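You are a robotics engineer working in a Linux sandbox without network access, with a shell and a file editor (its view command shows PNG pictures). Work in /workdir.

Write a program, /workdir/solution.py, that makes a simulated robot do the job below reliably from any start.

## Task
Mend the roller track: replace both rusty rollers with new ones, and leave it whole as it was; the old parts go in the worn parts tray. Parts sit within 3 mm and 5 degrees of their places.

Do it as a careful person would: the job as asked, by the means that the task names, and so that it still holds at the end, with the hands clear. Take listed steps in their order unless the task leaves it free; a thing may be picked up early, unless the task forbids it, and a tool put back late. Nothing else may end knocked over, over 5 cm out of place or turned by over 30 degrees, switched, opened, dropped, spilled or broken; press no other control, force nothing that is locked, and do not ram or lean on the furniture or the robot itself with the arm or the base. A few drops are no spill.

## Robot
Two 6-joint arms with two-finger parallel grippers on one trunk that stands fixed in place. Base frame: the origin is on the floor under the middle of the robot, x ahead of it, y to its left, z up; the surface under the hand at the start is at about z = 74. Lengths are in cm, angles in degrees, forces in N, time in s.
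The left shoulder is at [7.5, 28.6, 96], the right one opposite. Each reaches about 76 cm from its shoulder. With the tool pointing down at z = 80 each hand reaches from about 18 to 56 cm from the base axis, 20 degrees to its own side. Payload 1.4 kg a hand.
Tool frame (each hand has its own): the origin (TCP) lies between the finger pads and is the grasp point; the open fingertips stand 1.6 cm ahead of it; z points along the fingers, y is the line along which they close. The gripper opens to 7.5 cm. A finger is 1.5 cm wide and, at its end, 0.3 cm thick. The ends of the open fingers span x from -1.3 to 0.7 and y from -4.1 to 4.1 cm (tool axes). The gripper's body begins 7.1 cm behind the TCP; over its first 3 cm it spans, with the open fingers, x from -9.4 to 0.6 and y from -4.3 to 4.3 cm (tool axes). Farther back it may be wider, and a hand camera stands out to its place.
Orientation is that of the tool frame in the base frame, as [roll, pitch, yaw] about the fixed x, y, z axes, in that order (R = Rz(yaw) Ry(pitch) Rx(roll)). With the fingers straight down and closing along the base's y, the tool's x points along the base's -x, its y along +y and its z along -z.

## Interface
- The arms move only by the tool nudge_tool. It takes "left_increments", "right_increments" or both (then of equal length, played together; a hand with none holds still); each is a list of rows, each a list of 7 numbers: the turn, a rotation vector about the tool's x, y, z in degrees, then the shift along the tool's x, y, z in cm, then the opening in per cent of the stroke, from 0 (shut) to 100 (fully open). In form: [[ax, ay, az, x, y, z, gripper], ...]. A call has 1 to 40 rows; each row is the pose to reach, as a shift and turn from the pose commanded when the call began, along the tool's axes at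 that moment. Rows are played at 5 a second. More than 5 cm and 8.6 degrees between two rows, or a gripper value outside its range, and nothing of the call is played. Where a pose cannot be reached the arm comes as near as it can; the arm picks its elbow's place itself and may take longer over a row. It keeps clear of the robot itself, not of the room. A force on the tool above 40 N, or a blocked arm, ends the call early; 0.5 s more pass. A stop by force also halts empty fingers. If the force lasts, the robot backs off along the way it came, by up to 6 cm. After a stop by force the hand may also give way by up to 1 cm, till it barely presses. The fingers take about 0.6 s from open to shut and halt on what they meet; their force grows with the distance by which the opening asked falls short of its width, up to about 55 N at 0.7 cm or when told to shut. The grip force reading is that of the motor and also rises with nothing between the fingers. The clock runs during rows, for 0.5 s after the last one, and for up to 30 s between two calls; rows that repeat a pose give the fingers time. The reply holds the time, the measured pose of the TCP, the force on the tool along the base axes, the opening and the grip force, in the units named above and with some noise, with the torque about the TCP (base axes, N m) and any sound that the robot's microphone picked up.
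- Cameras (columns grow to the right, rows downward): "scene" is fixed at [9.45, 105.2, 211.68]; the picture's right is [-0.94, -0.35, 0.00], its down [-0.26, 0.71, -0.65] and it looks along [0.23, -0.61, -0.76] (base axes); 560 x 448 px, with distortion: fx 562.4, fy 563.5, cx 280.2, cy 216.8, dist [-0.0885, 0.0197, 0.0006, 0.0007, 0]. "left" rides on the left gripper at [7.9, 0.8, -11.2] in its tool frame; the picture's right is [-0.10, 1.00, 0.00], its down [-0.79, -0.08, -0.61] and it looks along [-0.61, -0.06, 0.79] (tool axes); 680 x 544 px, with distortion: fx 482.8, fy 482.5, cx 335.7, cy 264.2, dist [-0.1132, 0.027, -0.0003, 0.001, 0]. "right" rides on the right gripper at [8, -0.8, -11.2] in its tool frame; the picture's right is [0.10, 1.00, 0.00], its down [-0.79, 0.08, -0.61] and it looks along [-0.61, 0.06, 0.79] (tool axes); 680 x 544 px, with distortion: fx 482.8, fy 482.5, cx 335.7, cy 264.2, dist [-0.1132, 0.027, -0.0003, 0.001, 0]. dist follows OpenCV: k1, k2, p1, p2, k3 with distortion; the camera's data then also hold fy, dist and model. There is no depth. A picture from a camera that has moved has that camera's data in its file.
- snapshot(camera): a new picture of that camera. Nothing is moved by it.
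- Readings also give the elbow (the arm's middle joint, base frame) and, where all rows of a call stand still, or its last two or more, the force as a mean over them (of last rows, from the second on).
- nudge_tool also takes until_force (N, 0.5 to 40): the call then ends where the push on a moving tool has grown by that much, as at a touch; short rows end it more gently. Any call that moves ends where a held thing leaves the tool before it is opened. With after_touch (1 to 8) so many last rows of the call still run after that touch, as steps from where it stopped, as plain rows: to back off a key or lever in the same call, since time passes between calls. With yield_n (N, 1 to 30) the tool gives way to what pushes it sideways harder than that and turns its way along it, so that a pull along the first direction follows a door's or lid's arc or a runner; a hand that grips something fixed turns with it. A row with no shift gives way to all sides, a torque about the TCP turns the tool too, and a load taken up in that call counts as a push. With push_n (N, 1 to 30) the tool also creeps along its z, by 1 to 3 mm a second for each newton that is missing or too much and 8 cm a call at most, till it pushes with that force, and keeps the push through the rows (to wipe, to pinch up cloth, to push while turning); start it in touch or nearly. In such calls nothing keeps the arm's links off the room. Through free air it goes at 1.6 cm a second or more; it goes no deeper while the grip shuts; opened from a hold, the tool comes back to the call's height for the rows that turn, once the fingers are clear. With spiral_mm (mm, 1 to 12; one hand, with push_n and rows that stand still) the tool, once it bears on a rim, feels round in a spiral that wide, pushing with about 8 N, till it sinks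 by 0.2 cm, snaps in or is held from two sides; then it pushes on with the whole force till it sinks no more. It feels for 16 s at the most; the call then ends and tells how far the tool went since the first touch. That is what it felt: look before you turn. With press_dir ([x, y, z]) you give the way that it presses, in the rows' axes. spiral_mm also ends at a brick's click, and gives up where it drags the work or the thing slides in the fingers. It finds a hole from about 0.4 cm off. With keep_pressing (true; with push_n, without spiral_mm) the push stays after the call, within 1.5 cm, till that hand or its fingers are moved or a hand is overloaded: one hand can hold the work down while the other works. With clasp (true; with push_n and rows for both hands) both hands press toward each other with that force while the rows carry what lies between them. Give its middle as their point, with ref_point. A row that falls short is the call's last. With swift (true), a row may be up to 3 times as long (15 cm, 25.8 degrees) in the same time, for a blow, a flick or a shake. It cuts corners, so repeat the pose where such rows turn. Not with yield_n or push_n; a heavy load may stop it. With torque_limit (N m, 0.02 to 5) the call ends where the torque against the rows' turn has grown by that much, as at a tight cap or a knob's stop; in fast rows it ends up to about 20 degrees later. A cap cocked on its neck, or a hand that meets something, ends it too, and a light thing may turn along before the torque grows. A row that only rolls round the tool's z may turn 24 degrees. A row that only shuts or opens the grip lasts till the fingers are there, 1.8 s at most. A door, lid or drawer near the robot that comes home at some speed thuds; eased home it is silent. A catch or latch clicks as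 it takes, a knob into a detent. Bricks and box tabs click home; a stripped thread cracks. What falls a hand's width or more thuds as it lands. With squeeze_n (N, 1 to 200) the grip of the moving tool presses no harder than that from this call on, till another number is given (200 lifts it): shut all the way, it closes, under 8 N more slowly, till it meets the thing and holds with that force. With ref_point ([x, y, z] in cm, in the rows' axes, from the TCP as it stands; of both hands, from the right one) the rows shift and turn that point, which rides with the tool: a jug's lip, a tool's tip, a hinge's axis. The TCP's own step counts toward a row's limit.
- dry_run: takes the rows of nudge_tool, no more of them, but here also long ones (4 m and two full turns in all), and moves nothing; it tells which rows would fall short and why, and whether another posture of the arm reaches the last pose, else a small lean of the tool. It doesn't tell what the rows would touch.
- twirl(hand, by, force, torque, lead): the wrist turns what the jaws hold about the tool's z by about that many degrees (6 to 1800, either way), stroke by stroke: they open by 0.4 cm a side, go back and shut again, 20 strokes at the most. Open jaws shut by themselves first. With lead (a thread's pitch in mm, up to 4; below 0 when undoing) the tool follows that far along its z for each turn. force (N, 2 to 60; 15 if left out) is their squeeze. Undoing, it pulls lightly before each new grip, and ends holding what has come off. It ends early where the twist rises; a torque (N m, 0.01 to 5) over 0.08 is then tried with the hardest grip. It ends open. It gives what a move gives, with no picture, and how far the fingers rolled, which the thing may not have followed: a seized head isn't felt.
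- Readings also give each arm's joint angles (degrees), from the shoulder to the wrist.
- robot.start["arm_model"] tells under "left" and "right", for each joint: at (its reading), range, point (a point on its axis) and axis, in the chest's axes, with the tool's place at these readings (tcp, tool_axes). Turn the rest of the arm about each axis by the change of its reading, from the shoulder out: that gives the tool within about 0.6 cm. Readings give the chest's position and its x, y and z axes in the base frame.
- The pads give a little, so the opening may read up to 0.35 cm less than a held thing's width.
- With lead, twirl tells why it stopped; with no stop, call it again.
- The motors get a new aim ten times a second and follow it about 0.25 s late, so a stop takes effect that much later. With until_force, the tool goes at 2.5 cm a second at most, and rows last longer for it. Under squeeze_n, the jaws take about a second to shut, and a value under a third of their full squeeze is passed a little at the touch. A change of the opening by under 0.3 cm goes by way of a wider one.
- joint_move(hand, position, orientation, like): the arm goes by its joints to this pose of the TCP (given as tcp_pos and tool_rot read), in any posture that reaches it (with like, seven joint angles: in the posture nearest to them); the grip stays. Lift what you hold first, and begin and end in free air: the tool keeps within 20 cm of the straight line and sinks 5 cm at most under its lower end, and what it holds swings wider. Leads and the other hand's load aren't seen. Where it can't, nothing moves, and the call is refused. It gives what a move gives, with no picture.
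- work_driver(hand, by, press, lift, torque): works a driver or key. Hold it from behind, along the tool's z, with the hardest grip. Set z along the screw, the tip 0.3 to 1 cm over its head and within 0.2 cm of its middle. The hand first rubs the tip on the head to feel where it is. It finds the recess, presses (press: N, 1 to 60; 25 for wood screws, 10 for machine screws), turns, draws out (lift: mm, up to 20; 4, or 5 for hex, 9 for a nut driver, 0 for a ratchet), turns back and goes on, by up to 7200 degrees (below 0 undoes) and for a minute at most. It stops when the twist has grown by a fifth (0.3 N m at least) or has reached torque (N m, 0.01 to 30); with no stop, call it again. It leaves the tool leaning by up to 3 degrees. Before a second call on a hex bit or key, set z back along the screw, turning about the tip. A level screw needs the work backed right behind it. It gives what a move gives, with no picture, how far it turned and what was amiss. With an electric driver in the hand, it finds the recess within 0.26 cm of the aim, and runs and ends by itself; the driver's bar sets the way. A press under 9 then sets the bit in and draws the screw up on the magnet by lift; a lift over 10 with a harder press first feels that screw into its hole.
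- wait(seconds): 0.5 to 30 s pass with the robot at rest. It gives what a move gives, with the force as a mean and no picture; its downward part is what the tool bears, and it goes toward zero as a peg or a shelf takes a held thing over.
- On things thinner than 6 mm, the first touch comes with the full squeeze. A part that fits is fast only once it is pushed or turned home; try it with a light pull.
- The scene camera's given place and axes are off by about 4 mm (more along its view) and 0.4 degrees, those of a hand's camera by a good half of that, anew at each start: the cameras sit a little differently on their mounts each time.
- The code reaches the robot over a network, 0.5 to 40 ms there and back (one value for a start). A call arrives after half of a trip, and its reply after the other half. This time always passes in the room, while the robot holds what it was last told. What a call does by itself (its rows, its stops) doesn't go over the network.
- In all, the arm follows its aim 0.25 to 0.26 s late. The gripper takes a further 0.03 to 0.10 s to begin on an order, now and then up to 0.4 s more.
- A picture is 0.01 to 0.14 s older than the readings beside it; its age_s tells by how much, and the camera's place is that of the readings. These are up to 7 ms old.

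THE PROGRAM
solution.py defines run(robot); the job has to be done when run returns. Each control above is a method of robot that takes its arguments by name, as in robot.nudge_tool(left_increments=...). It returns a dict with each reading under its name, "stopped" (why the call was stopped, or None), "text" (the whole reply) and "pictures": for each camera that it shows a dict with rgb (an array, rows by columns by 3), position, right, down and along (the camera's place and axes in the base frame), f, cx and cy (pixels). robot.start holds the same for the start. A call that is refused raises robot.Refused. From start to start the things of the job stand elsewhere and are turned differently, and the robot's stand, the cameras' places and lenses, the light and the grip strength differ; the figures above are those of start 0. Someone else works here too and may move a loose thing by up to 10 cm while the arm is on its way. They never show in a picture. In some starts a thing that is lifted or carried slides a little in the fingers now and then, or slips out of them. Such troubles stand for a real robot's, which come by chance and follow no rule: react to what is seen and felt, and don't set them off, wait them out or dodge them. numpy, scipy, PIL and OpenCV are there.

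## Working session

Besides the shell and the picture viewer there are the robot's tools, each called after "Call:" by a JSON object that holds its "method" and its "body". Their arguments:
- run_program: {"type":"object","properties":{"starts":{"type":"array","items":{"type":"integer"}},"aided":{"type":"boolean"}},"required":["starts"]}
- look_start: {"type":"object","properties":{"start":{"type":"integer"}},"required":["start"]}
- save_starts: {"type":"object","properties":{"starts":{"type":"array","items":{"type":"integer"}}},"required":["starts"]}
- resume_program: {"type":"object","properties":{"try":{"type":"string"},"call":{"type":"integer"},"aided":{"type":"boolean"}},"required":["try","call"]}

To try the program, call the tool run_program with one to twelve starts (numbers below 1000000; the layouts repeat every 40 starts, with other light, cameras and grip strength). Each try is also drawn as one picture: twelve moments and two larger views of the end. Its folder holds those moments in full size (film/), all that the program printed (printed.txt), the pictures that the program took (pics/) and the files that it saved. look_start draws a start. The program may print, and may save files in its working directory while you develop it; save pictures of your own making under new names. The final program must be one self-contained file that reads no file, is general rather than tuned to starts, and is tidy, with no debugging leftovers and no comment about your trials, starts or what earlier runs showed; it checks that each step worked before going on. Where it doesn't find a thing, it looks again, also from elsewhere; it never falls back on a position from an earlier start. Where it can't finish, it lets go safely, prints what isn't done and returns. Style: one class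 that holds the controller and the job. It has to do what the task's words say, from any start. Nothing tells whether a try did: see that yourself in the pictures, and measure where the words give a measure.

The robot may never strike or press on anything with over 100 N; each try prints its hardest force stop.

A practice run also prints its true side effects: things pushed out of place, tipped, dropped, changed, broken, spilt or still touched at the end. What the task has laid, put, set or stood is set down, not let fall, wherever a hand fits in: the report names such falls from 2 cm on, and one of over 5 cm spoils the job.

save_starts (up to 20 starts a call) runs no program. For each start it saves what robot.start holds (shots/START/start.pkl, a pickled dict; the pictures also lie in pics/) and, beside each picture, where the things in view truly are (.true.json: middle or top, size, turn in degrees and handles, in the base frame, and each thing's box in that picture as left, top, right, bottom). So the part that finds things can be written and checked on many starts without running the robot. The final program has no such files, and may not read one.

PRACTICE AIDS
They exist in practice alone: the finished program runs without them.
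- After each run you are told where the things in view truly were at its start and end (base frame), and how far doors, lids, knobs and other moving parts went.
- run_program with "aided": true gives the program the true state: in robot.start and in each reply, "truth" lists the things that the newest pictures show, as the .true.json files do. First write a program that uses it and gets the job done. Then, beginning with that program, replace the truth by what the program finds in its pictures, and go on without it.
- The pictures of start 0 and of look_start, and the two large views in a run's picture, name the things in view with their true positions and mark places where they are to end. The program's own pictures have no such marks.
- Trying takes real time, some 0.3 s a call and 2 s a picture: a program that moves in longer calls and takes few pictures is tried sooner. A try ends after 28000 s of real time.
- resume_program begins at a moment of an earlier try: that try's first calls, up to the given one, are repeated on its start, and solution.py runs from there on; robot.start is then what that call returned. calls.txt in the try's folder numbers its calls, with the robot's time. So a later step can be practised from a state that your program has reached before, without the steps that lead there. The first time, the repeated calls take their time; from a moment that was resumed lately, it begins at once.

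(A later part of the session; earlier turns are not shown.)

```bash
cd /workdir/dev; cat p0_dev.py; sed -n 1,460p p3_job.py
```

```text
import pickle, sys, copy  # DEV
np.set_printoptions(precision=2, suppress=True, linewidth=250)  # DEV
shown = []  # DEV
def log(*a):  # DEV
    with open('dev.txt', 'a') as f: print(*a, file=f)  # DEV
def draw(v):  # DEV
    im = (255 * (v.rgb / 255) ** .8).astype(np.uint8)[:, :, ::-1].copy()  # DEV
    cv2.drawContours(im, cv2.findContours(1 - v.free, cv2.RETR_LIST, cv2.CHAIN_APPROX_SIMPLE)[0], -1, (255, 0, 255), 1)  # DEV
    for px, good in getattr(v, 'marks', []):  # DEV
        for p, g in zip(px, good): cv2.circle(im, tuple(int(t) for t in p * 16), 18, (0, 255, 0) if g else (0, 0, 255), -1, cv2.LINE_AA, 4)  # DEV
    return im  # DEV
class Recorder:  # DEV
    def __init__(s, robot): s.robot, s.start, s.Refused, s.calls = robot, robot.start, robot.Refused, []  # DEV
    def __getattr__(s, name):  # DEV
        def call(**kw):  # DEV
            r = s.inject(kw) if name == 'nudge_tool' and s.fault else None  # DEV
            r = r or getattr(s.robot, name)(**kw); s.calls.append((name, kw, r)); return r  # DEV
        return call  # DEV
    fault, seen = None, ()  # DEV
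    def arm_fault(s, m):  # DEV
        kinds = open('/workdir/dev/fault.txt').read().split(); rng = np.random.default_rng(); s.m = m  # DEV
        if kinds:  # DEV
            k = rng.choice(kinds); s.fault = ({'T': TEAL, 'R': RUST, 'S': STEEL}[k[0]], int(k[1]), rng.uniform(3.5, 7), k[2:]); log('FAULT', k, s.fault)  # DEV
    def inject(s, kw):  # DEV
        (key, rows), = kw.items(); arm = s.m.left if key[0] == 'l' else s.m.right; paint, nth, h, late = s.fault  # DEV
        if not arm.load or arm.load.paint != paint: return None  # DEV
        if not any(g is arm.load.model and z == arm.load.T[2, 3] for g, z, _ in s.seen): s.seen += ((arm.load.model, arm.load.T[2, 3], arm.command[2, 3]),)  # DEV
        if len(s.seen) < nth: return None  # DEV
        for k, row in enumerate(rows):  # DEV
            T = arm.command @ pose(row[3:6], turn(row[:3], 1))  # DEV
            over = within(T[:3, 3], s.m.tray if paint == RUST else s.m.track, (13, 11))  # DEV
            if (T[2, 3] > s.seen[-1][2] + h) if not late else (over and T[2, 3] < arm.command[2, 3] - 1 and T[2, 3] < 78.5 + h):  # DEV
                s.fault = None; log('DROP', inverse(s.m.track)[:3] @ T[:, 3])  # DEV
                r = dict(s.robot.nudge_tool(**{key: rows[:k + 1] + [row[:6] + [100 * (arm.load.width + 0.5) / 7.5]] * 4 + [row] * 3}))  # DEV
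                r.update({'stopped': 'injected', arm.name + '_tcp_pos': T[:3, 3], arm.name + '_tool_rot': Rotation.from_matrix(T[:3, :3]).as_euler('xyz', degrees=True)})  # DEV
                return r  # DEV
    def save(s):  # DEV
        pickle.dump((s.start, s.calls), open('log.pkl', 'wb'))  # DEV
        flush(); pickle.dump(shown, open('views.pkl', 'wb'))  # DEV
def flush():  # DEV
    if shown and not isinstance(shown[-1], dict):  # DEV
        v = shown[-1]; cv2.imwrite('v%03d.jpg' % len(shown), draw(v))  # DEV
        shown[-1] = dict(v.ctx, T=v.T, free=np.packbits(v.free), clear=np.packbits(v.clear))  # DEV
# ---------------------------------------------------------------- the robot and its job

class Trouble(Exception):
    """A step did not work; the job goes on from what is then known."""


class NotFound(Trouble):
    """A thing was looked for all over the bench in vain."""


class TrackMender:
    """Lifts the near rail off, tilts the rollers out from under the far one and in again, and refits the rail."""

    def __init__(self, robot):
        self.robot = robot
        self.reading = dict(robot.start)
        self.arms = self.left, self.right = self.make_arm('left', 1), self.make_arm('right', -1)
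        self.bench = np.zeros(GRID.shape[:2], np.float32)
        self.track = self.slots = self.worn = None
        self.loose_rail = None
        self.tray = self.lane = None
        self.spares_near = np.array([36.0, 28.0])
        self.stray = None
        self.discarded = self.troubles = 0
        self.heard = ''

    # ---- arms

    def make_arm(self, name, side):
        """An arm's state and its two models: the one that the readings follow, and the real one that pictures correct."""
        model = self.reading['arm_model'][name]
        chest = pose(self.reading['chest position'], rotation(self.reading['chest axes']))
        joints = np.flatnonzero(np.linalg.norm(model['axis'], axis=1) > 0.5)
        low, high = np.array(model['range'])[joints].T
        links = dict(low=low, high=high, at=np.array(model['at'])[joints],
                     points=apply(chest, np.array(model['point'])[joints]),
                     axes=unit(np.array(model['axis'])[joints]) @ chest[:3, :3].T,
                     home=chest @ pose(model['tcp'], rotation(model['tool_axes'])))
        arm = SimpleNamespace(name=name, side=side, joints=joints, real=SimpleNamespace(**links), **links,
                              way=np.zeros(6), bias=np.zeros(6), lift=0.0, lifted=0.0, opening=7.5,
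                              levelled=False, parked=False, load=None, view=None, blocked=[])
        arm.aim, arm.q, arm.command, read = arm.at, arm.at, arm.home, self.read_pose(arm)
        view = make_view(self.reading['pictures'][name])
        fingers = fit_gripper(view, read, side, self.width(arm))
        tool = fingers.T if fingers.support > 0.3 else read
        arm.lens, arm.real.lens = inverse(read) @ view.T, inverse(tool) @ view.T
        arm.real.home = arm.home @ inverse(read) @ tool
        return arm

    def read_pose(self, arm):
        R = Rotation.from_euler('xyz', self.reading[arm.name + '_tool_rot'], degrees=True).as_matrix()
        return pose(self.reading[arm.name + '_tcp_pos'], R)

    def width(self, arm):
        return self.reading[arm.name + '_grip_width']

    def tool_at(self, arm, q):
        return forward(arm.real, q)[0]

    def tool(self, arm):
        return self.tool_at(arm, arm.q)

    def aimed(self, arm):
        return self.tool_at(arm, arm.aim)

    def posture(self, arm, T):
        """Joint angles for a tool pose, and the degrees left to the nearest limit (below 0: out of reach)."""
        q = arm.at.copy()
        q[0] -= arm.side * (heading(apply(T, -15 * Z) - arm.points[0]) - heading(arm.points[5] - arm.points[0]))
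        roll = q[5] - arm.side * angles(self.tool_at(arm, q)[:3, :3].T @ T[:3, :3])[2]
        q[5] = np.clip((roll + 180) % 360 - 180, arm.low[5], arm.high[5])
        q, miss = solve(arm.real, T, q)
        room = (np.minimum(q - arm.low, arm.high - q) - [1, 1, 18, 1, 1, 1]).min()
        return q, room if miss < 0.05 else min(room, 0) - 10 * miss

    def lead(self, arm, q, lift):
        """The pose to command so that the joints come to q against their friction and lift with that force."""
        T, J = forward(arm, q)
        friction = np.array([0.25, 0.2 + 0.014 * apart(T[:3, 3], arm.points[0]), 0.3, 0.3, 0.3, 0.25])
        lever = T[:3, :3] @ inverse(arm.load.grip)[:3, 3] if arm.load else np.zeros(3)
        torque = lift * (np.degrees(J[2]) + np.cross(lever, Z) @ J[3:])
        return forward(arm, q + arm.bias + arm.way * friction + SOFTNESS * torque)[0]

    def play(self, arm, aims, hold):
        """Takes the joints through these angles and holds the last for some rows."""
        commands = []
        for q, lift in zip(aims, np.linspace(arm.lifted, arm.lift, len(aims) + 1)[1:]):
            arm.way, arm.aim = np.clip(arm.way + (q - arm.aim) / 0.1, -1, 1), q
            commands.append(self.lead(arm, q, lift))
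        commands = between([arm.command] + commands, 4.8, 8.2) + commands[-1:] * hold
        arm.lifted, arm.parked = arm.lift, False
        while commands:
            self.send(arm, commands[:40])
            commands = commands[40:]

    def send(self, arm, commands):
        """Plays one call's worth of commanded poses, and checks that they were followed and the load is still held."""
        steps = [inverse(arm.command) @ T for T in commands]
        rows = [np.r_[angles(T[:3, :3]), T[:3, 3], 100 * arm.opening / 7.5].tolist() for T in steps]
        try:
            reply = self.robot.nudge_tool(**{arm.name + '_increments': rows})
        except self.robot.Refused as refusal:
            arm.aim = arm.q
            raise Trouble(f'a move was refused: {refusal}') from None
        self.reading.update(reply)
        self.heard += str(reply.get('heard') or '')
        if reply.get('heard'): log('HEARD', reply['heard'], reply['t'])  # DEV
        arm.command = commands[-1]
        arm.q = solve(arm, self.read_pose(arm), np.array(reply[arm.name + '_joint angles'])[arm.joints], -9)[0]
        if reply['stopped'] or 'out of reach' in reply['text']:
            log('STOPPED', reply['t'], self.tool(arm)[:3, 3], self.track is not None and inverse(self.track)[:3] @ self.tool(arm)[:, 3], arm.load and arm.load.paint, (reply['stopped'] or reply['text'].split('can: ')[-1])[:90])  # DEV
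            arm.blocked += [] if reply['stopped'] else [self.aimed(arm)]
            arm.aim = arm.q
            arm.command = self.read_pose(arm) if reply['stopped'] else self.lead(arm, arm.aim, arm.lift)
            if reply['stopped'] or mismatch(arm.command, commands[-1], 0) > 1.5:
                raise Trouble(f'the {arm.name} arm stopped: {reply["stopped"] or "out of reach"}')
        if arm.load and self.width(arm) < arm.load.width - 0.8:
            raise Trouble(f'the {arm.name} hand has lost its part')

    def learn_lag(self, arm):
        arm.bias = np.clip(arm.bias + 0.25 * np.clip(arm.aim - arm.q, -1, 1), -2, 2)

    def move(self, arm, *poses, step=2.5, hold=2, touch=False):
        """Moves the tool through these poses. Unless it may end in touch, what it falls short by is learnt."""
        aims, q = [], arm.aim
        for T in between([self.aimed(arm), *poses], step, min(7.0, 4 * step)):
            q, miss = solve(arm.real, T, q)
            if miss > 1.5:
                raise Trouble(f'the {arm.name} hand cannot reach there')
            aims.append(q)
        self.play(arm, aims, hold)
        log('  move', arm.name[0], 't', self.reading['t'], 'at', self.tool(arm)[:3, 3], 'off', gap(poses[-1], self.tool(arm)), 'F', self.reading[arm.name + '_ft_force'], 'w', self.width(arm))  # DEV
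        if not touch:
            self.learn_lag(arm)

    def cross(self, arm, T):
        """Goes up, across and down to a tool pose by the joints, keeping what the hand holds above the bench's things."""
        ends = apply(inverse(arm.load.grip), np.outer([-1, 1], X) * arm.load.reach) if arm.load else np.zeros((1, 3))
        pace = np.array([4, 4, 4, 8, 8, 8]) * (0.85 if arm.load else 1.1)

        def raised(q):
            P = self.tool_at(arm, q)
            return solve(arm.real, shifted(P, Z * max(0, CROSSING_Z - apply(P, ends)[:, 2].min())), q)[0]

        def leg(a, b):
            return list(np.linspace(a, b, 2 + int(np.abs((b - a) / pace).max()))[1:])

        goal, room = self.posture(arm, T)
        if room < -30:
            raise Trouble(f'the {arm.name} hand cannot reach there')
        start, end = raised(arm.aim), raised(goal)
        self.play(arm, leg(arm.aim, start) + [raised(q) for q in leg(start, end)] + leg(end, goal), 2)
        log('  move', arm.name[0], 't', self.reading['t'], 'at', self.tool(arm)[:3, 3], 'off', gap(T, self.tool(arm)), 'F', self.reading[arm.name + '_ft_force'], 'w', self.width(arm))  # DEV
        self.learn_lag(arm)

    def park(self, arm):
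        if not arm.parked:
            self.cross(arm, flat(26, 42 * arm.side, BENCH_Z + 26, 180 + 25 * arm.side) @ grip_pose(0, 0, 0))
            arm.parked = True

    def travel(self, arm, T):
        self.park(self.left if arm is self.right else self.right)
        self.cross(arm, T)

    def carry(self, arm, frame, *poses, **how):
        """Moves the held part through poses that are given in that frame."""
        self.move(arm, *[frame @ P @ arm.load.grip for P in poses], **how)

    def carried(self, arm):
        """The held part's pose in the track's frame."""
        return inverse(self.track) @ self.tool(arm) @ inverse(arm.load.grip)

    def set_fingers(self, arm, opening):
        arm.opening = opening
        self.play(arm, [arm.aim], 2)

    def release(self, arm, opening):
        """Lets go of a part that is borne from below, and draws the hand up."""
        arm.load, arm.lift = None, 0.0
        self.set_fingers(arm, opening)
        self.move(arm, shifted(self.aimed(arm), 6 * Z), step=1.5)

    # ---- looking

    def look(self, arm):
        view = make_view(self.robot.snapshot(camera=arm.name)['pictures'][arm.name])
        arm.q = solve(arm, view.T @ inverse(arm.lens), arm.q, -9)[0]
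        view.T = self.tool(arm) @ arm.real.lens
        hide_gripper(view, self.tool(arm), arm.side, self.width(arm))
        if arm.load:
            view.clear = without(view, view.free, self.held(arm))
        flush(); shown.append(view)  # DEV
        view.ctx = dict(call=len(getattr(self.robot, 'calls', [])) - 1, arm=arm.name, track=copy.deepcopy(self.track), slots=copy.copy(self.slots), rails=self.rails(), load=arm.load and (arm.load.paint, arm.load.grip.copy()), tool=self.tool(arm), by='<'.join(sys._getframe(k).f_code.co_name for k in (1, 2, 3)))  # DEV
        return view

    def look_over(self, arm, place):
        """A picture from well above a place on the bench, past the robot's deck; after trouble, from another side."""
        toward = heading(arm.points[0, :2] - place[:2]) + (0, 30, -30)[self.troubles % 3]
        target, options = np.r_[place[:2], BENCH_Z + 3], []
        for yaw, back, pitch in product((0, 30, -30, 60, -60, 90, -90), (22, 18), (0, -10, 10, -20, 20, 30, 40)):
            T = flat(*target, toward + yaw) @ grip_pose(0, 0, pitch) @ pose((7.0, 0, -back))
            sight = (T @ arm.real.lens)[:3, 3] - target
            hidden = max(0, DECK_X + 1 - target[0] - sight[0] * (DECK_Z - target[2]) / sight[2])
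            if T[2, 3] > BENCH_Z + 16:
                options.append((min(self.room(arm, [T], 7.5), 8) - 2 * hidden - 0.04 * abs(yaw), T))
            if options[-1][0] >= 8 - 0.04 * abs(yaw):
                break
        arm.opening = arm.opening if arm.load else 7.5
        self.travel(arm, self.tool_at(arm, self.posture(arm, max(options, key=lambda option: option[0])[1])[0]))
        view = self.look(arm)
        if arm.levelled:
            self.note_bench(view)
        return view

    def search(self, what, spot, near, arm=None):
        """Looks at a place, then farther and farther from it, till spot(arm, view) has its thing well in view."""
        places = [(x, y) for x in (28, 46) for y in range(-55, 56, 22)]
        for place in [near] + sorted(places, key=lambda p: apart(p, near)):
            for _ in range(3):
                hand = arm or (self.left if place[1] > 10 else self.right)
                T = spot(hand, self.look_over(hand, np.array(place, float)))
                log('search', what, len(shown), place, None if T is None else T[:3, 3])  # DEV
                if T is None:
                    break
                if apart(T[:3, 3], place) < 8:
                    return T
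                place = T[:2, 3]
        raise NotFound(f'{what} was not found')

    def note_bench(self, view):
        self.bench[from_above(view, view.bench, 0) > 0.6] = 1

    def held(self, arm):
        return placed(arm.load.model, self.tool(arm) @ inverse(arm.load.grip)) if arm.load else []

    def rails(self):
        return (FAR,) if self.loose_rail else (NEAR, FAR)

    def scene(self):
        return placed(track_model(self.slots, self.rails()), self.track)

    def fit_track(self, arm, view, T, doubt, reach):
        """Fits the track near T; the fit turns about the tool, because that is how the readings err."""
        about = pose(self.tool(arm)[:3, 3])
        model = placed(track_model(self.slots or slot_paints(view, T), self.rails()), inverse(about) @ T)
        lean = 1.2 if arm.levelled else 3.0
        found = fit(view, model, about, [doubt, doubt, 0.5, lean, lean, 3 * doubt], reach, self.held(arm))
        log('  track', len(shown), found.d, 'sup %.2f %d' % (found.support, found.count))  # DEV
        found.T = found.T @ inverse(about) @ T
        return found

    def track_matches(self, view):
        layers = [(TEAL, 6.5, (17, 1.2), [(0, side * RAIL_Y) for side in self.rails()])]
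        if self.slots:
            layers.append((STEEL, 5.3, (1.3, 7), [slot_pose(k)[:2, 3] for k in range(5) if self.slots[k] == STEEL]))
        return matches(view, layers, 0.12)[:4]

    def anchor(self, arm, view, seen):
        """Takes the track's seen pose as the measure of how this hand's readings err."""
        view.T, arm.levelled = self.track @ inverse(seen) @ view.T, True
        calibrate(arm.real, arm.q, view.T @ inverse(arm.real.lens))

    def see_track(self, arm):
        """A picture from nearby that shows where the hand is over the track; its joints' play may have misled it."""
        view, tool = self.look(arm), self.tool(arm)
        guesses = [tool, tool, self.aimed(arm)] + [self.tool_at(arm, arm.q + play * np.eye(6)[3]) for play in (-4, 4)]
        guesses += [shifted(tool, 1.5 * way) for way in (X, -X, Y, -Y, Z / 2, -Z / 2)]
        fits = []
        for guess, reach in zip(guesses, [32, 60] + [40] * 9):
            fits.append(self.fit_track(arm, view, tool @ inverse(guess) @ self.track, 0.8, reach))
            if fits[-1].support > 0.6:
                break
        found = max(fits, key=merit)
        if found.support < 0.5 or found.count < 80:
            arm.levelled = False
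            raise Trouble('the track is not where it was')
        self.anchor(arm, view, found.T)
        return view

    def spot_track(self, arm, view):
        found = max((self.fit_track(arm, view, T, 1.2, 30) for T in self.track_matches(view)), key=merit, default=None)
        if found is None or found.support < 0.55 or found.count < 120:
            return None
        about = pose(self.tool(arm)[:3, 3])
        level = about @ pose(R=turn(np.cross(found.T[:3, 2], Z), np.degrees(1))) @ inverse(about) @ found.T
        level = flat(level[0, 3], level[1, 3], BENCH_Z, heading(level[:3, 0]))
        if self.slots is None or mismatch(level, self.track, 0.5) > 5:
            if found.count < 400:
                return level
            self.track = level
        self.anchor(arm, view, found.T)
        self.note_bench(view)
        arm.view = view
        return self.track

    def find_track(self, arm):
        """A picture of the whole track from above."""
        arm.view = None
        self.search('the track', self.spot_track, (42, -6) if self.track is None else self.track[:2, 3], arm)
        if arm.view is None:
            raise Trouble('the track cannot be made out')
        return arm.view

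    def fit_part(self, view, part, doubt, tries):
        """The fit of a loose part near the pose that it is thought to have."""
        rail = part.paint == TEAL
        spread = np.array([doubt, doubt, 0.6 * doubt, 3 if rail else 0.01, 3 * doubt, 3 * doubt])
        found = best_fit(view, part.model, part.T, spread, self.scene(), 0.93, tries)
        log('  part', len(shown), found.T[:3, 3], gap(part.T, found.T), 'sup %.2f %d' % (found.support, found.count), found.sigma)  # DEV
        return found

    def loose_parts(self, view, paint, fallen_at):
        """The poses of the loose parts of that kind in view. Where one has fallen, it may lie high or aslant."""
        seats = [slot_pose(slot) for slot, there in enumerate(self.slots) if there == paint] + [rail_pose(FAR)]
        low, slant, half = (1.2, 1.2, (17, 1.1)) if paint == TEAL else (2.6, 2.5, (7, 1.0 if paint == STEEL else 1.8))
        part, showing, fits, out = make_part(paint, None), material(view, paint), [], []

        def seated(T):
            offsets = [np.abs(apply(inverse(self.track @ seat), T[:3, 3])) for seat in seats]
            return (np.array(offsets) < (part.reach, 2, 2)).all(1).any()

        for height, rises in [(low, [0])] + [(7.0, [0]), (4.3, [slant, -slant])] * (fallen_at is not None):
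            for T, rise in product(matches(view, [(paint, height + 0.8, half, [(0, 0)])], 0.3), rises):
                if height == low or apart(T[:3, 3], fallen_at) < 16:
                    part.T = tilted(view, shifted(T, height * Z), rise)
                    fits.append(self.fit_part(view, part, 1.3, 4))
        for found in sorted(fits, key=merit, reverse=True):
            if (found.support > part.proof and found.count > 60 and found.sigma[:3].max() < 0.5
                    and -1 < found.T[2, 3] - BENCH_Z < 11 and abs(found.T[2, 0]) < 0.55
                    and cover(view, showing, found.T) > 0.4):
                showing = without(view, showing, placed(part.model, found.T))
                out += [] if seated(found.T) else [found.T]
        return out

    def see_load(self, arm, view):
        """Measures how the part lies in the fingers, in which it may have slid."""
        part = arm.load
        spread = np.array([0.6, 0.05, 0.3, 1.0 if part.paint == TEAL else 0.01, 3.5, 0.4])
        found = best_fit(view, part.model, self.tool(arm) @ inverse(part.grip), spread, self.scene(), 0.67, 40)
        log('  load', len(shown), inverse(found.T)[:3] @ self.tool(arm)[:, 3], np.degrees(np.arcsin((inverse(found.T) @ self.tool(arm))[2, 0])).round(1), 'sup %.2f %d' % (found.support, found.count), found.sigma)  # DEV
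        if found.support > 0.5 and found.count > 25:
            part.grip = inverse(found.T) @ self.tool(arm)

    def see_both(self, arm):
        self.see_load(arm, self.see_track(arm))
        return self.carried(arm)

    def sits(self, view, paint, seat):
        """Whether the picture shows such a part sitting at this pose in the track."""
        part = make_part(paint, self.track @ seat)
        found = self.fit_part(view, part, 0.4, 4)
        ends = np.outer([-1, 1], X) * (PIN_X if paint == TEAL else AXLE)
        off = apply(inverse(part.T) @ found.T, ends) - ends
        log('  sits', off.ravel())  # DEV
        return found.support > 0.55 and np.abs(off).max() < 0.6

    # ---- taking hold

    def headroom(self, T, opening):
        """How far the hand stays from the bench, the track and the robot's body at this tool pose."""
        bulk = apply(T, [[x, y, z] for x, z in ((10, -10), (11.3, -12), (0.8, -6.4), (-9.4, -7.1)) for y in (-3, 3)])
        over_track = 0 if self.track is None else within(bulk, self.track, (18, 11))
        half = opening / 2
        side = np.array([[0, half + 0.3, 1], [0, half + 1.2, -2.5], [0, half + 2.3, -6], [9.1, 0, -11.9],
                         [-5.9, 3.8, -4.1], [-7.1, 5.7, -7.5], [-1.3, 5.8, -9]])
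        x, y, z = apply(T, np.vstack([side, side * [1, -1, 1]])).T
        deck = np.hypot(np.maximum(x - DECK_X, 0), z - DECK_Z) - 1
        shoulder = np.maximum(np.hypot(x - 6, np.abs(y) - 30) - SHOULDER_RADIUS, z - SHOULDER_Z)
        return min((bulk[:, 2] - BENCH_Z - 7 * over_track).min(), deck.min() + 0.3, shoulder.min())

    def room(self, arm, tools, opening, rise=0):
        """How much the hand has to spare, in degrees of a joint, at these tool poses and up to rise above the first."""
        way = [above(tools[0], up) for up in np.arange(0, rise, 1.5)] + [above(tools[0], rise)]
        if any(mismatch(T, blocked, 0.3) < 2 for T in way + tools for blocked in arm.blocked):
            return -5
        return min([self.posture(arm, T)[1] for T in way[-1:] * (rise > 0) + tools]
                   + [6 * self.headroom(T, opening) for T in way + tools])

    def plan(self, arm, part, goals):
        """The best way for this hand to hold a part so as to reach it and its goals: (merit, part's pose, grip).

        A loose roller that lies close to the robot's deck is taken from the side.
        """
        rail, options = part.paint == TEAL, []
        ways = [np.eye(4)] + [HALF_TURN] * (rail or not part.seated)
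        rolls = (0,) if rail or part.seated or part.T[0, 3] > DECK_X + 10 else (0, 33, -33)
        for way, roll in product(ways, rolls):
            T = part.T @ way @ pose(R=turn(X, roll))
            for k, grip in enumerate(RAIL_GRIPS if rail else SIDE_GRIPS if roll else ROLLER_GRIPS):
                stops = [P @ grip_pose(*grip) for P in [T] + [G @ way if rail else G for G in goals]]
                room = self.room(arm, stops, self.span(part, T), 8)
                options.append((min(room, 12) - 0.7 * k - 0.05 * abs(roll), T, grip_pose(*grip)))
                if room > 12:
                    break
        return max(options, key=lambda option: option[0])

    def span(self, part, T):
        """How wide the fingers open for a part at this pose; less wide when they come from the side."""
        return part.width + 2.3 - 1.6 * abs(T[2, 1])

    def slot_goals(self, slot):
        return [self.track @ P for P in (slot_pose(slot), slot_pose(slot, 6.5, 4, 13), slot_pose(slot, 7, 11, 13))]

    def locate(self, arm, part):
        if part.seated:
            self.see_track(arm)
            return
        found = self.fit_part(self.look(arm), part, 1.0, 24)
        if found.support < part.proof + 0.1 or found.count < 30:
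            raise Trouble('the part is not where it was')
        part.T = found.T

    def pick(self, arm, part, T, grip):
        log('PICK', arm.name, part.paint, T[:3, 3], heading(T[:3, 0]), grip[:3, 3], np.degrees(np.arcsin(grip[2, 0])))  # DEV
        if T[:3, 0] @ part.T[:3, 0] < 0:
            part.home = part.home @ HALF_TURN
        part.T, arm.opening = T, self.span(part, T)
        self.travel(arm, above(part.T @ grip, 7.5))
        self.locate(arm, part)
        for _ in range(3):
            self.move(arm, above(part.T @ grip, 3.6))
            self.locate(arm, part)
            if apart(above(part.T @ grip, 3.6)[:3, 3], self.tool(arm)[:3, 3]) < 0.7:
                break
        self.move(arm, part.T @ grip, step=1.0, touch=True)
        if self.tool(arm)[2, 3] - (part.T @ grip)[2, 3] > 1.2:
            raise Trouble('the fingers met something on their way down')
        self.set_fingers(arm, 0)
        if abs(self.width(arm) - part.width) > 0.35:
            raise Trouble('the fingers did not close on the part')
        held = inverse(part.T) @ self.tool(arm)
        part.grip = grip_pose(held[0, 3], held[2, 3], lean_of(held))
        arm.load, part.aside = part, False

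    def lift(self, arm, height):
        arm.lift = arm.load.weight
        free = shifted(self.aimed(arm), 1.2 * Z)
        self.move(arm, free, above(free, height - 1.2), step=0.8)

    # ---- the rail

    def overview(self):
        """The scene camera's picture, and the track's pose in it."""
        view = make_view(self.robot.snapshot(camera='scene')['pictures']['scene'])
        spread = np.array([2, 2, 0.4, 0.4, 0.4, 4])
        found = best_fit(view, track_model(self.slots, self.rails()), self.track, spread, (), 0.45, 5)
        log('  scene', gap(self.track, found.T), 'sup %.2f %d' % (found.support, found.count))  # DEV
        return view, found.T if found.support > 0.3 else None

    def map_bench(self):
        """Notes the clear bench that the scene camera shows, once its picture is lined up with the track."""
        view, seen = self.overview()
        if seen is not None:
            view.T = self.track @ inverse(seen) @ view.T
            self.note_bench(view)

    def free_spot(self, arm, part, grip, most=np.inf):
        """The handiest pose, if it costs no more than most, at which the hand can lay a part on clear bench.

        The rail is to lie near its seat, a roller where it cannot roll to the bench's edge and the right hand reaches it.
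```

```bash
cd /workdir/dev; sed -n 461,900p p3_job.py
```

```text
        """
        rail = part.paint == TEAL
        room = self.bench * ~within(GRID, self.track, (18.5, 11.9))
        if self.tray is not None:
            room *= ~within(GRID, self.tray, TRAY_HALF + 1.5)
        if self.loose_rail and not rail:
            room *= ~within(GRID, self.loose_rail.T, RAIL_HALF[:2] + 0.5)
        wish = self.track @ rail_pose() if rail else flat(34, 5, BENCH_Z, 0)
        detour = np.abs(apply(inverse(wish), GRID)) @ [0.6, 0.3, 0] + 0.3 * np.maximum(GRID[..., 1] - wish[1, 3], 0)
        for hand in (arm, arm if rail else self.right):
            detour[np.linalg.norm(GRID[..., :2] - hand.points[0, :2], axis=2) > (55 if rail else 62)] = np.inf
        options = []
        for twist in range(-90, 90, 10):
            yaw = heading(wish[:3, 0]) + twist
            footprint, fingers, around = (share(room, stamp(yaw, half)) for half in (
                ((17.8, 1.9), (7, 3.2), (9, 4.5)) if rail else ((9.8, 3.0), (4.5, 5.4), (9, 7))))
            cost = np.where(footprint > 0.99, detour + 0.1 * abs(twist) + 150 * (1 - fingers) + 30 * (1 - around), np.inf)
            options += [(cost[i, j], yaw, *GRID[i, j]) for i, j in np.argwhere(cost < most)]
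        tried = []
        for _, yaw, x, y, z in sorted(options):
            if len(tried) < 150 and (not tried or (np.abs(np.subtract(tried, (x, y, yaw))) @ [1, 1, 0.15]).min() > 3.5):
                tried.append((x, y, yaw))
                for T in (flat(x, y, z + (RAIL_HALF[2] if rail else RADIUS), yaw + half) for half in (0, 180)):
                    if self.room(arm, [T @ grip], part.width + 1.4, 10) > 4 and (
                            rail or arm is self.right or self.plan(self.right, make_part(part.paint, T), [])[0] > 3):
                        log('  spot', _, T[:3, 3], heading(T[:3, 0]), inverse(self.track)[:2] @ T[:, 3])  # DEV
                        return T
        return None

    def find_spot(self, arm, part, grip):
        """Looks around the track till a good place to lay the part is known; at last any place will do."""
        self.map_bench()
        places = ((0, -16), (0, 16), (-22, -12), (22, -16)) if part.paint == TEAL else ((-22, -16), (-24, 0), (0, -18))
        for k, (x, y) in enumerate(places):
            T = self.free_spot(arm, part, grip, 14 + 4 * k)
            if T is not None:
                return T
            self.look_over(arm, apply(self.track, (x, y, 0)))
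        T = self.free_spot(arm, part, grip)
        if T is None:
            raise Trouble('there is no room to lay a part down')
        return T

    def take_rail(self):
        part = make_part(TEAL, self.track @ rail_pose(), rail_pose())
        arm, (_, T, grip) = self.best_hand(part, [])
        self.find_spot(arm, part, grip)
        self.pick(arm, part, T, grip)
        self.loose_rail, part.seated = part, False
        self.lift(arm, 4)

    def best_hand(self, part, goals):
        """The right hand if it has room enough, else the one that has more, with its plan."""
        best = None
        for arm in (self.right, self.left):
            plan = self.plan(arm, part, goals)
            if best is None or plan[0] > best[1][0] + 1.5:
                best = arm, plan
            if plan[0] > 3:
                break
        return best

    def set_down(self, arm, T):
        """Lowers the held part to this pose and lets what is under it take its weight; returns its pose then."""
        self.carry(arm, T, pose(1.0 * Z), step=1.5, hold=0, touch=True)
        arm.lift = 0.0
        self.carry(arm, T, pose(-0.4 * Z), step=0.35, touch=True)
        return self.tool(arm) @ inverse(arm.load.grip)

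    def lay_aside(self, arm):
        """Lays the held part where a look from just above shows clear bench; if it hangs askew, the bench rights it."""
        part, seen = arm.load, None
        for _ in range(5):
            grip = grip_pose(part.grip[0, 3], part.grip[2, 3], np.clip(lean_of(part.grip), -3, 37))
            T = self.free_spot(arm, part, grip)
            T = self.find_spot(arm, part, grip) if T is None else T
            if seen is not None and mismatch(seen, T, 0.15) < 2.1:
                break
            self.travel(arm, shifted(T, 9 * Z) @ grip)
            view, seen = self.look(arm), T
            self.see_load(arm, view)
            self.bench[from_above(view, np.isin(view.label, (WOOD, RED, RUST)), 2) > 0.5] = 0
        else:
            raise Trouble('there is no room to lay a part down')
        part.grip = grip
        log('LAY', inverse(self.track)[:3] @ T[:, 3], heading(T[:3, 0]) - heading(self.track[:3, 0]))  # DEV
        self.carry(arm, T, pose(7 * Z), hold=0, touch=True)
        part.T, part.aside, part.setbacks = self.set_down(arm, T), True, 0
        self.stray = self.stray if part.paint == TEAL else part
        self.release(arm, part.width + 1.4)

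    def put_back(self, arm):
        """Lowers the held part over where it was taken from till something bears it, and lets go."""
        part = arm.load
        self.travel(arm, shifted(part.T, 8 * Z) @ part.grip)
        while self.tool(arm)[2, 3] - self.aimed(arm)[2, 3] < 0.9 and self.aimed(arm)[2, 3] > BENCH_Z + 1:
            self.move(arm, shifted(self.aimed(arm), -0.7 * Z), touch=True)
        self.release(arm, part.width + 1.4)

    def fetch_rail(self):
        part = self.loose_rail

        def spot(arm, view):
            poses = self.loose_parts(view, TEAL, None if part.aside and not self.troubles else part.T[:3, 3])
            return min(poses, key=lambda T: apart(T[:3, 3], part.T[:3, 3]), default=None)

        part.T = facing(self.search('the rail', spot, part.T[:2, 3]), part.T[:3, 0])
        arm, (_, T, grip) = self.best_hand(part, [self.track @ shifted(part.home, up * Z) for up in (0, 6)])
        self.pick(arm, part, T, grip)
        self.lift(arm, 4)

    def seat_rail(self, arm):
        """Lowers the rail onto its two pins and presses it till it snaps home."""
        part = arm.load
        seat = self.track @ part.home
        holes = np.outer([-PIN_X, PIN_X], X)

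        def height():
            off = apply(inverse(seat) @ self.track @ self.carried(arm), holes) - holes
            log('  holes', off.ravel())  # DEV
            return off[:, 2].max()

        self.travel(arm, seat @ pose(5.5 * Z) @ part.grip)
        for x, y in ((0, 0), (0, 0), (0.15, 0), (-0.15, 0), (0, 0.15), (0, -0.15)):
            aim, self.heard = seat @ pose((x, y, 0)), ''
            self.see_both(arm)
            self.carry(arm, aim, pose(3.0 * Z), step=1.0)
            self.see_both(arm)
            height()  # DEV
            self.carry(arm, aim, pose(0.9 * Z), step=0.5, hold=0, touch=True)
            arm.lift = 0.0
            self.carry(arm, aim, pose(0.4 * Z), step=0.2, touch=True)
            if height() < 1.0:
                for press in (4, 8, 12, 16):
                    if 'snap' not in self.heard:
                        arm.lift = -press
                        self.carry(arm, seat, pose(0.2 * Z), pose(), step=0.2, touch=True)
                        height()  # DEV
                if 'snap' in self.heard or self.sits(self.see_track(arm), TEAL, part.home):
                    break
            arm.lift = part.weight
            self.carry(arm, seat, pose(1.5 * Z), pose(4.5 * Z), step=0.8)
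        else:
            raise Trouble('the rail does not go onto its pins')
        arm.lift, part.T = 0.0, seat
        self.carry(arm, seat, pose(), hold=0, touch=True)
        self.release(arm, part.width + 2.0)
        self.loose_rail = None
        if not self.sits(self.see_track(arm), TEAL, part.home):
            self.loose_rail = part
            raise Trouble('the rail does not sit on its pins')

    # ---- the rollers

    def draw_out(self, arm, slot):
        """Raises the roller's near end over the bar and draws its far axle out from under the rail."""
        arm.lift = 0.8 * arm.load.weight
        self.carry(arm, self.track, slot_pose(slot, 9.05, 3.9, 6), slot_pose(slot, 8.95, 4.0, 13), step=0.45, hold=1,
                   touch=True)
        self.back_out(arm, slot)

    def back_out(self, arm, slot):
        arm.lift = arm.load.weight
        self.carry(arm, self.track, slot_pose(slot, 6.8, 4.1, 13), step=0.45, hold=1, touch=True)
        if apply(self.carried(arm), -AXLE * X)[1] > BAR_IN - 0.2:
            raise Trouble('the roller does not come free')
        self.carry(arm, self.track, slot_pose(slot, 6.8, 8, 13), step=1.2)

    def take_roller(self, slot):
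        part = make_part(self.slots[slot], self.track @ slot_pose(slot), slot_pose(slot))
        _, T, grip = self.plan(self.right, part, self.slot_goals(slot) + [self.tray_goal(self.lane)])
        self.pick(self.right, part, T, grip)
        self.slots[slot], part.slot, part.seated = None, slot, False
        self.draw_out(self.right, slot)

    def fetch_spare(self):
        poses = []

        def spot(arm, view):
            poses[:] = self.loose_parts(view, STEEL, self.spares_near if self.troubles else None)
            poses.sort(key=lambda T: apart(T[:3, 3], self.spares_near))
            return poses[0] if poses else None

        self.take_loose(STEEL, self.search('a new roller', spot, self.spares_near), True)
        self.spares_near = poses[:2][-1][:2, 3]

    def fetch_stray(self):
        """Picks up again the roller that was laid aside or lost; one that is nowhere to be seen is given up."""
        stray = self.stray

        def spot(arm, view):
            poses = self.loose_parts(view, stray.paint, None if stray.aside and not self.troubles else stray.T[:3, 3])
            poses = [T for T in poses if not self.in_tray(T)]
            return min(poses, key=lambda T: apart(T[:3, 3], stray.T[:3, 3]), default=None)

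        try:
            stray.T = self.search('a stray roller', spot, stray.T[:2, 3])
        except NotFound:
            self.stray = None
            raise
        x, y, z = max(apply(inverse(self.track) @ stray.T, [-AXLE * X, AXLE * X]), key=lambda tip: tip[1])
        slot = round(x / SPACING) + 2
        if slot in range(5) and self.slots[slot] is None and abs(y - AXLE) < 1.3 and abs(z - AXLE_Z) < 0.9:
            self.slots[slot], self.stray = stray.paint, None
            self.take_roller(slot)
        else:
            self.take_loose(stray.paint, stray.T, not stray.aside)

    def take_loose(self, paint, T, hand_over):
        """Picks a roller up; with hand_over, by a hand that only passes it on if none can bring it to its goal."""
        part = make_part(paint, T)
        part.slot = max(k for k in range(5) if self.slots[k] is None) if paint == STEEL else None
        goals = self.slot_goals(part.slot) if paint == STEEL else [self.tray_goal(self.lane)]
        arm, (room, T, grip) = self.best_hand(part, goals)
        log('option', part.slot, arm.name, room)  # DEV
        if room < 3 and hand_over:
            arm, (room, T, grip) = self.best_hand(part, [])
            part.setbacks = 2
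            self.find_spot(arm, part, grip)
        self.pick(arm, part, T, grip)
        self.stray = None
        self.lift(arm, 5)

    def insert(self, arm):
        """Feels the far axle into its slot under the rail, swaying it from side to side, and lowers the near end."""
        part, slot = arm.load, arm.load.slot

        def tips():
            off = apply(self.see_both(arm), [-AXLE * X, AXLE * X]) - [(slot - 2) * SPACING, 0, 0]
            log('  tips', off.ravel())  # DEV
            return off

        self.travel(arm, self.track @ slot_pose(slot, 6.8, 9.5, 13) @ part.grip)
        for z in (4.2, 4.35, 4.05, 4.5, 4.2):
            self.see_both(arm)
            if not 2 < lean_of(part.grip) < 45:
                raise Trouble('the roller has turned in the fingers')
            self.carry(arm, self.track, slot_pose(slot, 6.5, z + 0.5, 13), step=1.0)
            tips()
            sway = [slot_pose(slot, 7.45 + k / 30, z, 13) @ flat(0, 0, 0, 2.4 * np.sin(k * np.pi / 4)) for k in range(33)]
            self.carry(arm, self.track, *sway, slot_pose(slot, 8.9, z, 13), step=0.4, touch=True)
            if tips()[0, 1] > 8.3:
                arm.lift = 0.0
                self.carry(arm, self.track, slot_pose(slot, 9.1, 3.95, 12), slot_pose(slot, 9.15, 3.9, 6),
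                           slot_pose(slot, 9.15), step=0.4, touch=True)
                if np.abs(tips()[:, 2] - AXLE_Z).max() < 0.45:
                    break
                self.draw_out(arm, slot)
            else:
                self.back_out(arm, slot)
        else:
            raise Trouble('the roller does not go into its slot')
        part.T, self.stray = self.track @ slot_pose(slot), part
        self.release(arm, part.width + 1.8)
        if not self.sits(self.see_track(arm), part.paint, slot_pose(slot)):
            raise Trouble('the roller does not sit in its slot')
        self.slots[slot], self.stray = part.paint, None

    def in_tray(self, T):
        ends = apply(T, [-BODY * X, BODY * X])
        return within(ends, self.tray, TRAY_HALF).all() and ends[:, 2].max() < BENCH_Z + TRAY_RIM + 0.5

    def tray_goal(self, lane):
        return self.tray @ pose((0, lane, TRAY_FLOOR + RADIUS))

    def spot_tray(self, arm, view):
        T = tray_pose(view, self.tray)
        if T is not None:
            self.tray, arm.view = facing(T, arm.points[0] - T[:3, 3]), view
        return T

    def find_tray(self):
        """A picture of the whole tray from above."""
        self.search('the tray', self.spot_tray, (42, -40) if self.tray is None else self.tray[:2, 3], self.right)
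        return self.right.view

    def check_tray(self):
        """Counts the rollers in the tray by the rust that it shows, and notes the middle of its widest free strip."""
        view = self.find_tray()
        rust = (from_above(view, view.label == RUST, 3.0) > 0.5) & within(GRID, self.tray, TRAY_HALF - 0.5)
        self.discarded, self.lane = round(rust.sum() * CELL ** 2 / (4 * RADIUS * BODY)), 3.8
        log('rust in tray', rust.sum() * CELL ** 2, self.discarded)  # DEV
        if self.discarded + self.slots.count(RUST) < len(self.worn):
            self.stray = self.stray or make_part(RUST, self.tray)
        elif self.stray and self.stray.paint == RUST:
            self.stray = None
        if self.discarded:
            low, high = np.percentile(apply(inverse(self.tray), GRID[rust])[:, 1], [3, 97])
            self.lane = np.clip((high + TRAY_HALF[1] if low + high < 0 else low - TRAY_HALF[1]) / 2, -5, 5)

    def hover_over_tray(self, arm, lane):
        """Brings the held roller over its lane, and tells whether the tray is still there."""
        self.travel(arm, shifted(self.tray_goal(lane), 7.5 * Z) @ arm.load.grip)
        view = self.look(arm)
        self.see_load(arm, view)
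        seen = tray_pose(view, self.tray)
        if seen is None or not within(seen[:3, 3], self.tray, (4.5, 2.6)):
            return False
        self.tray = self.tray @ pose(apply(inverse(self.tray), seen[:3, 3]) * Y)
        return True

    def discard(self, arm):
        part, lane = arm.load, self.lane
        if not self.hover_over_tray(arm, lane):
            self.find_tray()
            self.hover_over_tray(arm, lane)
        goal = self.tray_goal(lane)
        self.carry(arm, goal, pose(6 * Z), hold=0, touch=True)
        if self.set_down(arm, goal)[2, 3] > goal[2, 3] + 1.8:
            self.lift(arm, 7)
            self.lane = -lane
            raise Trouble('the roller met something in the tray')
        self.release(arm, part.width + 1.0)
        self.lane = None

    # ---- the job

    def survey(self):
        """Finds the track and its rusty rollers; the scene camera tells its heading better than a hand's does."""
        view = self.find_track(self.right)
        slots = slot_paints(view, self.track)
        if None in slots:
            raise Trouble('not all rollers of the track are in view')
        self.slots = slots
        seen, from_afar = self.track, self.overview()[1]
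        if from_afar is not None:
            self.track = flat(*seen[:3, 3], heading(from_afar[:3, 0]))
            self.anchor(self.right, view, seen)
            self.bench[:] = 0
            self.note_bench(view)
        self.worn = [slot for slot, paint in enumerate(slots) if paint == RUST]
        log('slots', self.slots)  # DEV

    def inspect(self):
        """The flaws that a last look at the track shows, and a second look from over the doubtful part bears out."""
        seats = [(f'roller {slot + 1}', STEEL, slot_pose(slot)) for slot in range(5)]
        seats += [(f'the {name} rail', TEAL, rail_pose(side)) for name, side in (('near', NEAR), ('far', FAR))]
        view, flaws = self.find_track(self.right), []
        for name, paint, seat in seats:
            if not self.sits(view, paint, seat):
                self.look_over(self.right, (self.track @ seat)[:3, 3])
                if not self.sits(self.see_track(self.right), paint, seat):
                    flaws.append(name + ' does not sit in its place')
        return flaws

    def next_step(self):
        """Does what the state of things calls for; False when nothing is left to do."""
        if self.slots is None:
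            self.survey()
            return True
        arm = next((arm for arm in self.arms if arm.load), None)
        mended = self.slots == [STEEL] * 5
        lost = [hand for hand in ([arm] if arm else self.arms) if not hand.levelled]
        if lost:
            self.find_track(lost[0])
        elif arm and (arm.load.setbacks > 1 or arm.load.paint == TEAL and not mended):
            self.lay_aside(arm)
        elif arm:
            {TEAL: self.seat_rail, RUST: self.discard, STEEL: self.insert}[arm.load.paint](arm)
        elif self.lane is None:
            self.check_tray()
        elif self.stray:
            self.fetch_stray()
        elif self.loose_rail and (mended or not self.loose_rail.aside):
            self.fetch_rail()
        elif not mended and not self.loose_rail:
            self.take_rail()
        elif RUST in self.slots:
            self.take_roller(self.slots.index(RUST))
        elif None in self.slots:
            self.fetch_spare()
        else:
            return False
        return True

    def recover(self):
        """Notes a part that has left the fingers, and brings empty hands up."""
        for arm in self.arms:
            part = arm.load
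            if part and self.width(arm) < part.width - 0.8:
                part.T = self.tool(arm) @ inverse(part.grip)
                arm.load, arm.lift = None, 0.0
                self.stray = self.stray if part.paint == TEAL else part
                self.lane = None if part.paint == RUST else self.lane
            elif part:
                part.setbacks += 1
            if not arm.load and self.tool(arm)[2, 3] < CROSSING_Z - 1:
                self.set_fingers(arm, min(7.5, self.width(arm) + 1.5))
                self.move(arm, above(self.aimed(arm), 6), step=1.5)

    def attempt(self, step, *args):
        """What the step returns, or the trouble that ended it."""
        try:
            return step(*args)
        except Trouble as trouble:
            print('Trouble:', trouble)
            log('TROUBLE', trouble)  # DEV
            self.troubles += 1
            if step != self.recover:
                self.attempt(self.recover)
            return trouble

    def undone(self):
        if self.slots is None:
            return ['the track was not made out']
        names = {RUST: 'still holds a rusty roller', None: 'is empty'}
        left = [f'slot {slot + 1} {names[paint]}' for slot, paint in enumerate(self.slots) if paint != STEEL]
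        left += ['not every rusty roller is in the tray'] * (self.discarded < len(self.worn))
        return left + ['the near rail is off'] * (self.loose_rail is not None)

    def mend(self):
        for _ in range(MOST_STEPS):
            if self.troubles >= MOST_TROUBLES or not self.attempt(self.next_step):
                break
        for arm in self.arms:
            for step in (self.lay_aside, self.put_back, self.put_back):
                if arm.load:
                    self.attempt(step, arm)
        flaws = self.undone() or self.attempt(self.inspect)
        for arm in self.arms:
            self.attempt(self.park, arm)
        if isinstance(flaws, Trouble):
            flaws = ['the last look at the track failed']
        print('Not done: ' + '; '.join(flaws) if flaws else 'The track is mended and the rusty rollers are in the tray.')
        print('END', self.reading['t'], len(shown), self.troubles)  # DEV


def run(robot):
    robot = Recorder(robot)  # DEV
    try:  # DEV
        mender = TrackMender(robot); robot.arm_fault(mender); mender.mend()  # DEV
    finally:  # DEV
        robot.save()  # DEV
    return  # DEV
    TrackMender(robot).mend()
```

```bash
cd /workdir/dev; cat t37.py; echo ------; cat t32.py; echo ------; cat ed.py; echo -----; cat sm.py; echo ----; cat replay.py; echo; cat vw.py; ls /workdir/runs | tail -30; df -h /workdir | tail -1
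```

```text
import sys,time,glob,pickle,numpy as np,re
from vw import views,S
from types import SimpleNamespace as N
S.log=lambda *a:None
for d in sys.argv[1:]:
    st=pickle.load(open('/workdir/runs/'+d+'/log.pkl','rb'))[0];m=S.TrackMender(N(start=st))
    txt=open('/workdir/runs/'+d+'/dev.txt').read()
    S_={int(n):(w,r,pl) for w,n,pl,r in re.findall(r'search (a stray roller|a new roller|the rail) (\d+) [\[(]([^\])]*)[\])] (.*)',txt)}
    k=0
    for c,v in views(d,lambda c:c['n'] in S_):
        w,r,pl=S_[c['n']];pl=np.array(pl.replace(',',' ').split(),float);k+=1
        if k>12: break
        m.track,m.slots=c['track'],c['slots'];m.loose_rail=len(c['rails'])==1
        paints=[S.TEAL] if 'rail' in w else [S.STEEL] if 'new' in w or S.RUST not in c['slots'] and c['slots'].count(None)<2 else [S.STEEL,S.RUST]
        t0=time.time();o=''
        for p in paints:
            for T in m.loose_parts(v,p,pl): o+=' | %d %s %.0f'%(p,T[:3,3].round(1),np.degrees(np.arcsin(T[2,0])))
        print(d,c['n'],w[:7],r,o,'%.1fs'%(time.time()-t0),flush=True)
------
import sys,glob,pickle,json,time,numpy as np
sys.path.insert(0,'/workdir')
import solution as S
S.log=lambda *a:None
from types import SimpleNamespace as N
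for n in [38,30,18,4,17,2,8,9,16,11,32,14,3]:
    st=pickle.load(open(f'/workdir/shots/{n}/start.pkl','rb'))
    tr=json.load(open(glob.glob(f'/workdir/shots/{n}/pics/*scene*.true.json')[0]))['things']
    f=[t for t in tr if t['name']=='track frame'][0]
    m=S.TrackMender(N(start=st));m.track=S.flat(*f['centre'][:2],74,f['yaw']);m.slots=[7,None,7,None,7]
    o=''
    t0=time.time()
    for t in tr:
        if t['name']=='track roller' and t['centre'][2]<77.3:
            part=S.make_part(S.STEEL,S.flat(*t['centre'],t['yaw']+90))
            for goals in (m.slot_goals(1),[]):
                arm,(room,T,g)=m.best_hand(part,goals)
                o+=' | %s %.1f roll %.0f lean %.0f'%(arm.name[0],room,np.degrees(np.arcsin(T[2,1])),-np.degrees(np.arcsin(g[2,0])))
    part=S.make_part(S.TEAL,m.track@S.rail_pose(),S.rail_pose())
    arm,(room,T,g)=m.best_hand(part,[]);o+=' || rail %s %.1f lean %.0f'%(arm.name[0],room,-np.degrees(np.arcsin(g[2,0])))
    for s in(1,3):
        part=S.make_part(S.RUST,m.track@S.slot_pose(s),S.slot_pose(s))
        room,T,g=m.plan(m.right,part,m.slot_goals(s));o+=' R %.1f lean %.0f'%(room,-np.degrees(np.arcsin(g[2,0])))
    print(n,o,'%.1fs'%(time.time()-t0))
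def trav(arm,T): print('  look',arm.name,T[:3,3].round(0),'cam',(T@arm.real.lens)[:3,3].round(0),'yaw',round(S.heading(T[:3,0])),'room',round(m.room(arm,[T],7.5),1))
m.travel=trav;m.look=lambda arm:None
for p in [(20,33),(26,33),(36,28),(22,10),(20,-5),(22,-30),(28,55),(46,55),(55,0),(70,0),(60,-55)]:
    t0=time.time();print(p,end='');m.look_over(m.left if p[1]>10 else m.right,np.array(p,float));
------
class Ed:
    def __init__(e,f): e.f=f;e.s=open(f).read()
    def sub(e,a,b,new):
        assert e.s.count(a)==1,(a,e.s.count(a))
        i=e.s.index(a);j=e.s.index(b,i+1);e.s=e.s[:i]+new+e.s[j:]
    def rep(e,a,b):
        assert e.s.count(a)==1,(a,e.s.count(a));e.s=e.s.replace(a,b)
    def save(e): open(e.f,'w').write(e.s)
-----
# compact summary of runs
import sys,glob,re
for d in sorted(sum([glob.glob('/workdir/runs/'+a+('' if 'start' in a else '*')) for a in sys.argv[1:]],[]),key=lambda d:(d.split('_')[0],int(d.split('start')[1]))):
    out=[]
    for l in open(d+'/dev.txt'):
        v=[float(x) for x in re.findall(r'-?\d+\.?\d*(?:e-?\d+)?',l)]
        if l.startswith('PICK'): out.append(' '+l.split()[1][0]+{1:'T',2:'R',7:'S'}[int(v[0])]+'%d'%-round(v[-1]))
        elif l.startswith('  tips'): out.append('' if v[1]<7.2 else 'x(%.1f)'%v[2] if v[1]<8.3 else '+' if v[5]>6 else '=')
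        elif l.startswith('  holes'): out.append('' if max(v[2],v[5])>2.3 else 'x' if max(v[2],v[5])>1 else '.')
        elif l.startswith('HEARD'): out.append('['+l[6:].rsplit(' ',1)[0]+']')
        elif l.startswith('TROUBLE'): out.append(' !'+l[8:48].strip()+'! ')
        elif l.startswith('STOPPED') and 'injected' not in l: out.append(' '+l.strip()[:150])
        elif l.startswith('FAULT'): out.append('<'+l.split()[1]+'>')
        elif l.startswith('DROP'): out.append(' DROP%s'%[round(a,1) for a in v])
        elif l.startswith('search') and 'None' in l: out.append('?')
        elif l.startswith('LAY'): out.append('(lay %.0f,%.0f)'%tuple(v[:2]))
    print(d.split('/')[-1],''.join(out)[:700])
----
import sys,glob,pickle,numpy as np,time,os,importlib
sys.path.insert(0,'/workdir/tmp');sys.path.insert(0,'/workdir')
class Stop(Exception): pass
def replay(run,mod,stop):
    """replays till stop(log args) is true; returns the mender"""
    os.chdir('/workdir/tmp');S=importlib.import_module(mod);S.flush=lambda:None
    st,calls=pickle.load(open('/workdir/runs/'+run+'/log.pkl','rb'));it=iter(calls)
    class R:
        calls=();start=st;Refused=ZeroDivisionError
        def __getattr__(s,name):
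            def f(**kw):
                n,k2,r=next(it);assert n==name,(n,name);return r
            return f
    def log(*a):
        if stop(a): raise Stop
    S.log=lambda *a:None
    m=S.TrackMender(R());S.log=log
    try: m.mend()
    except Stop: pass
    S.log=lambda *a:None;m.robot=None
    return m
if __name__=='__main__':
    for run in sys.argv[2:]:
        m=replay(run,sys.argv[1],lambda a:a[0]=='TROUBLE' and 'no room' in str(a[1]))
        pickle.dump(m.__dict__,open('/workdir/tmp/state_'+run+'.pkl','wb'))

import sys,glob,pickle,numpy as np
sys.path.insert(0,'/workdir')
import solution as S
def views(name,want=lambda c:True):
    d=glob.glob('/workdir/runs/'+name)[0]
    st,calls=pickle.load(open(d+'/log.pkl','rb'))
    for k,c in enumerate(pickle.load(open(d+'/views.pkl','rb'))):
        c['n']=k+1
        if not want(c): continue
        v=S.make_view(calls[c['call']][2]['pictures'][c['arm']]);v.T=c['T']
        v.free,v.clear=(np.unpackbits(c[key]).reshape(v.label.shape) for key in('free','clear'))
        yield c,v
012_start25
012_start26
012_start27
012_start28
012_start29
012_start30
012_start6
013_start18
013_start25
013_start31
013_start32
013_start33
013_start34
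013_start35
013_start36
013_start37
013_start38
013_start39
014_start0
014_start1
014_start2
014_start3
015_start14
015_start17
015_start18
015_start30
015_start32
015_start33
015_start38
015_start4
/dev/vda        252G  8.7G   73G  11% /
```

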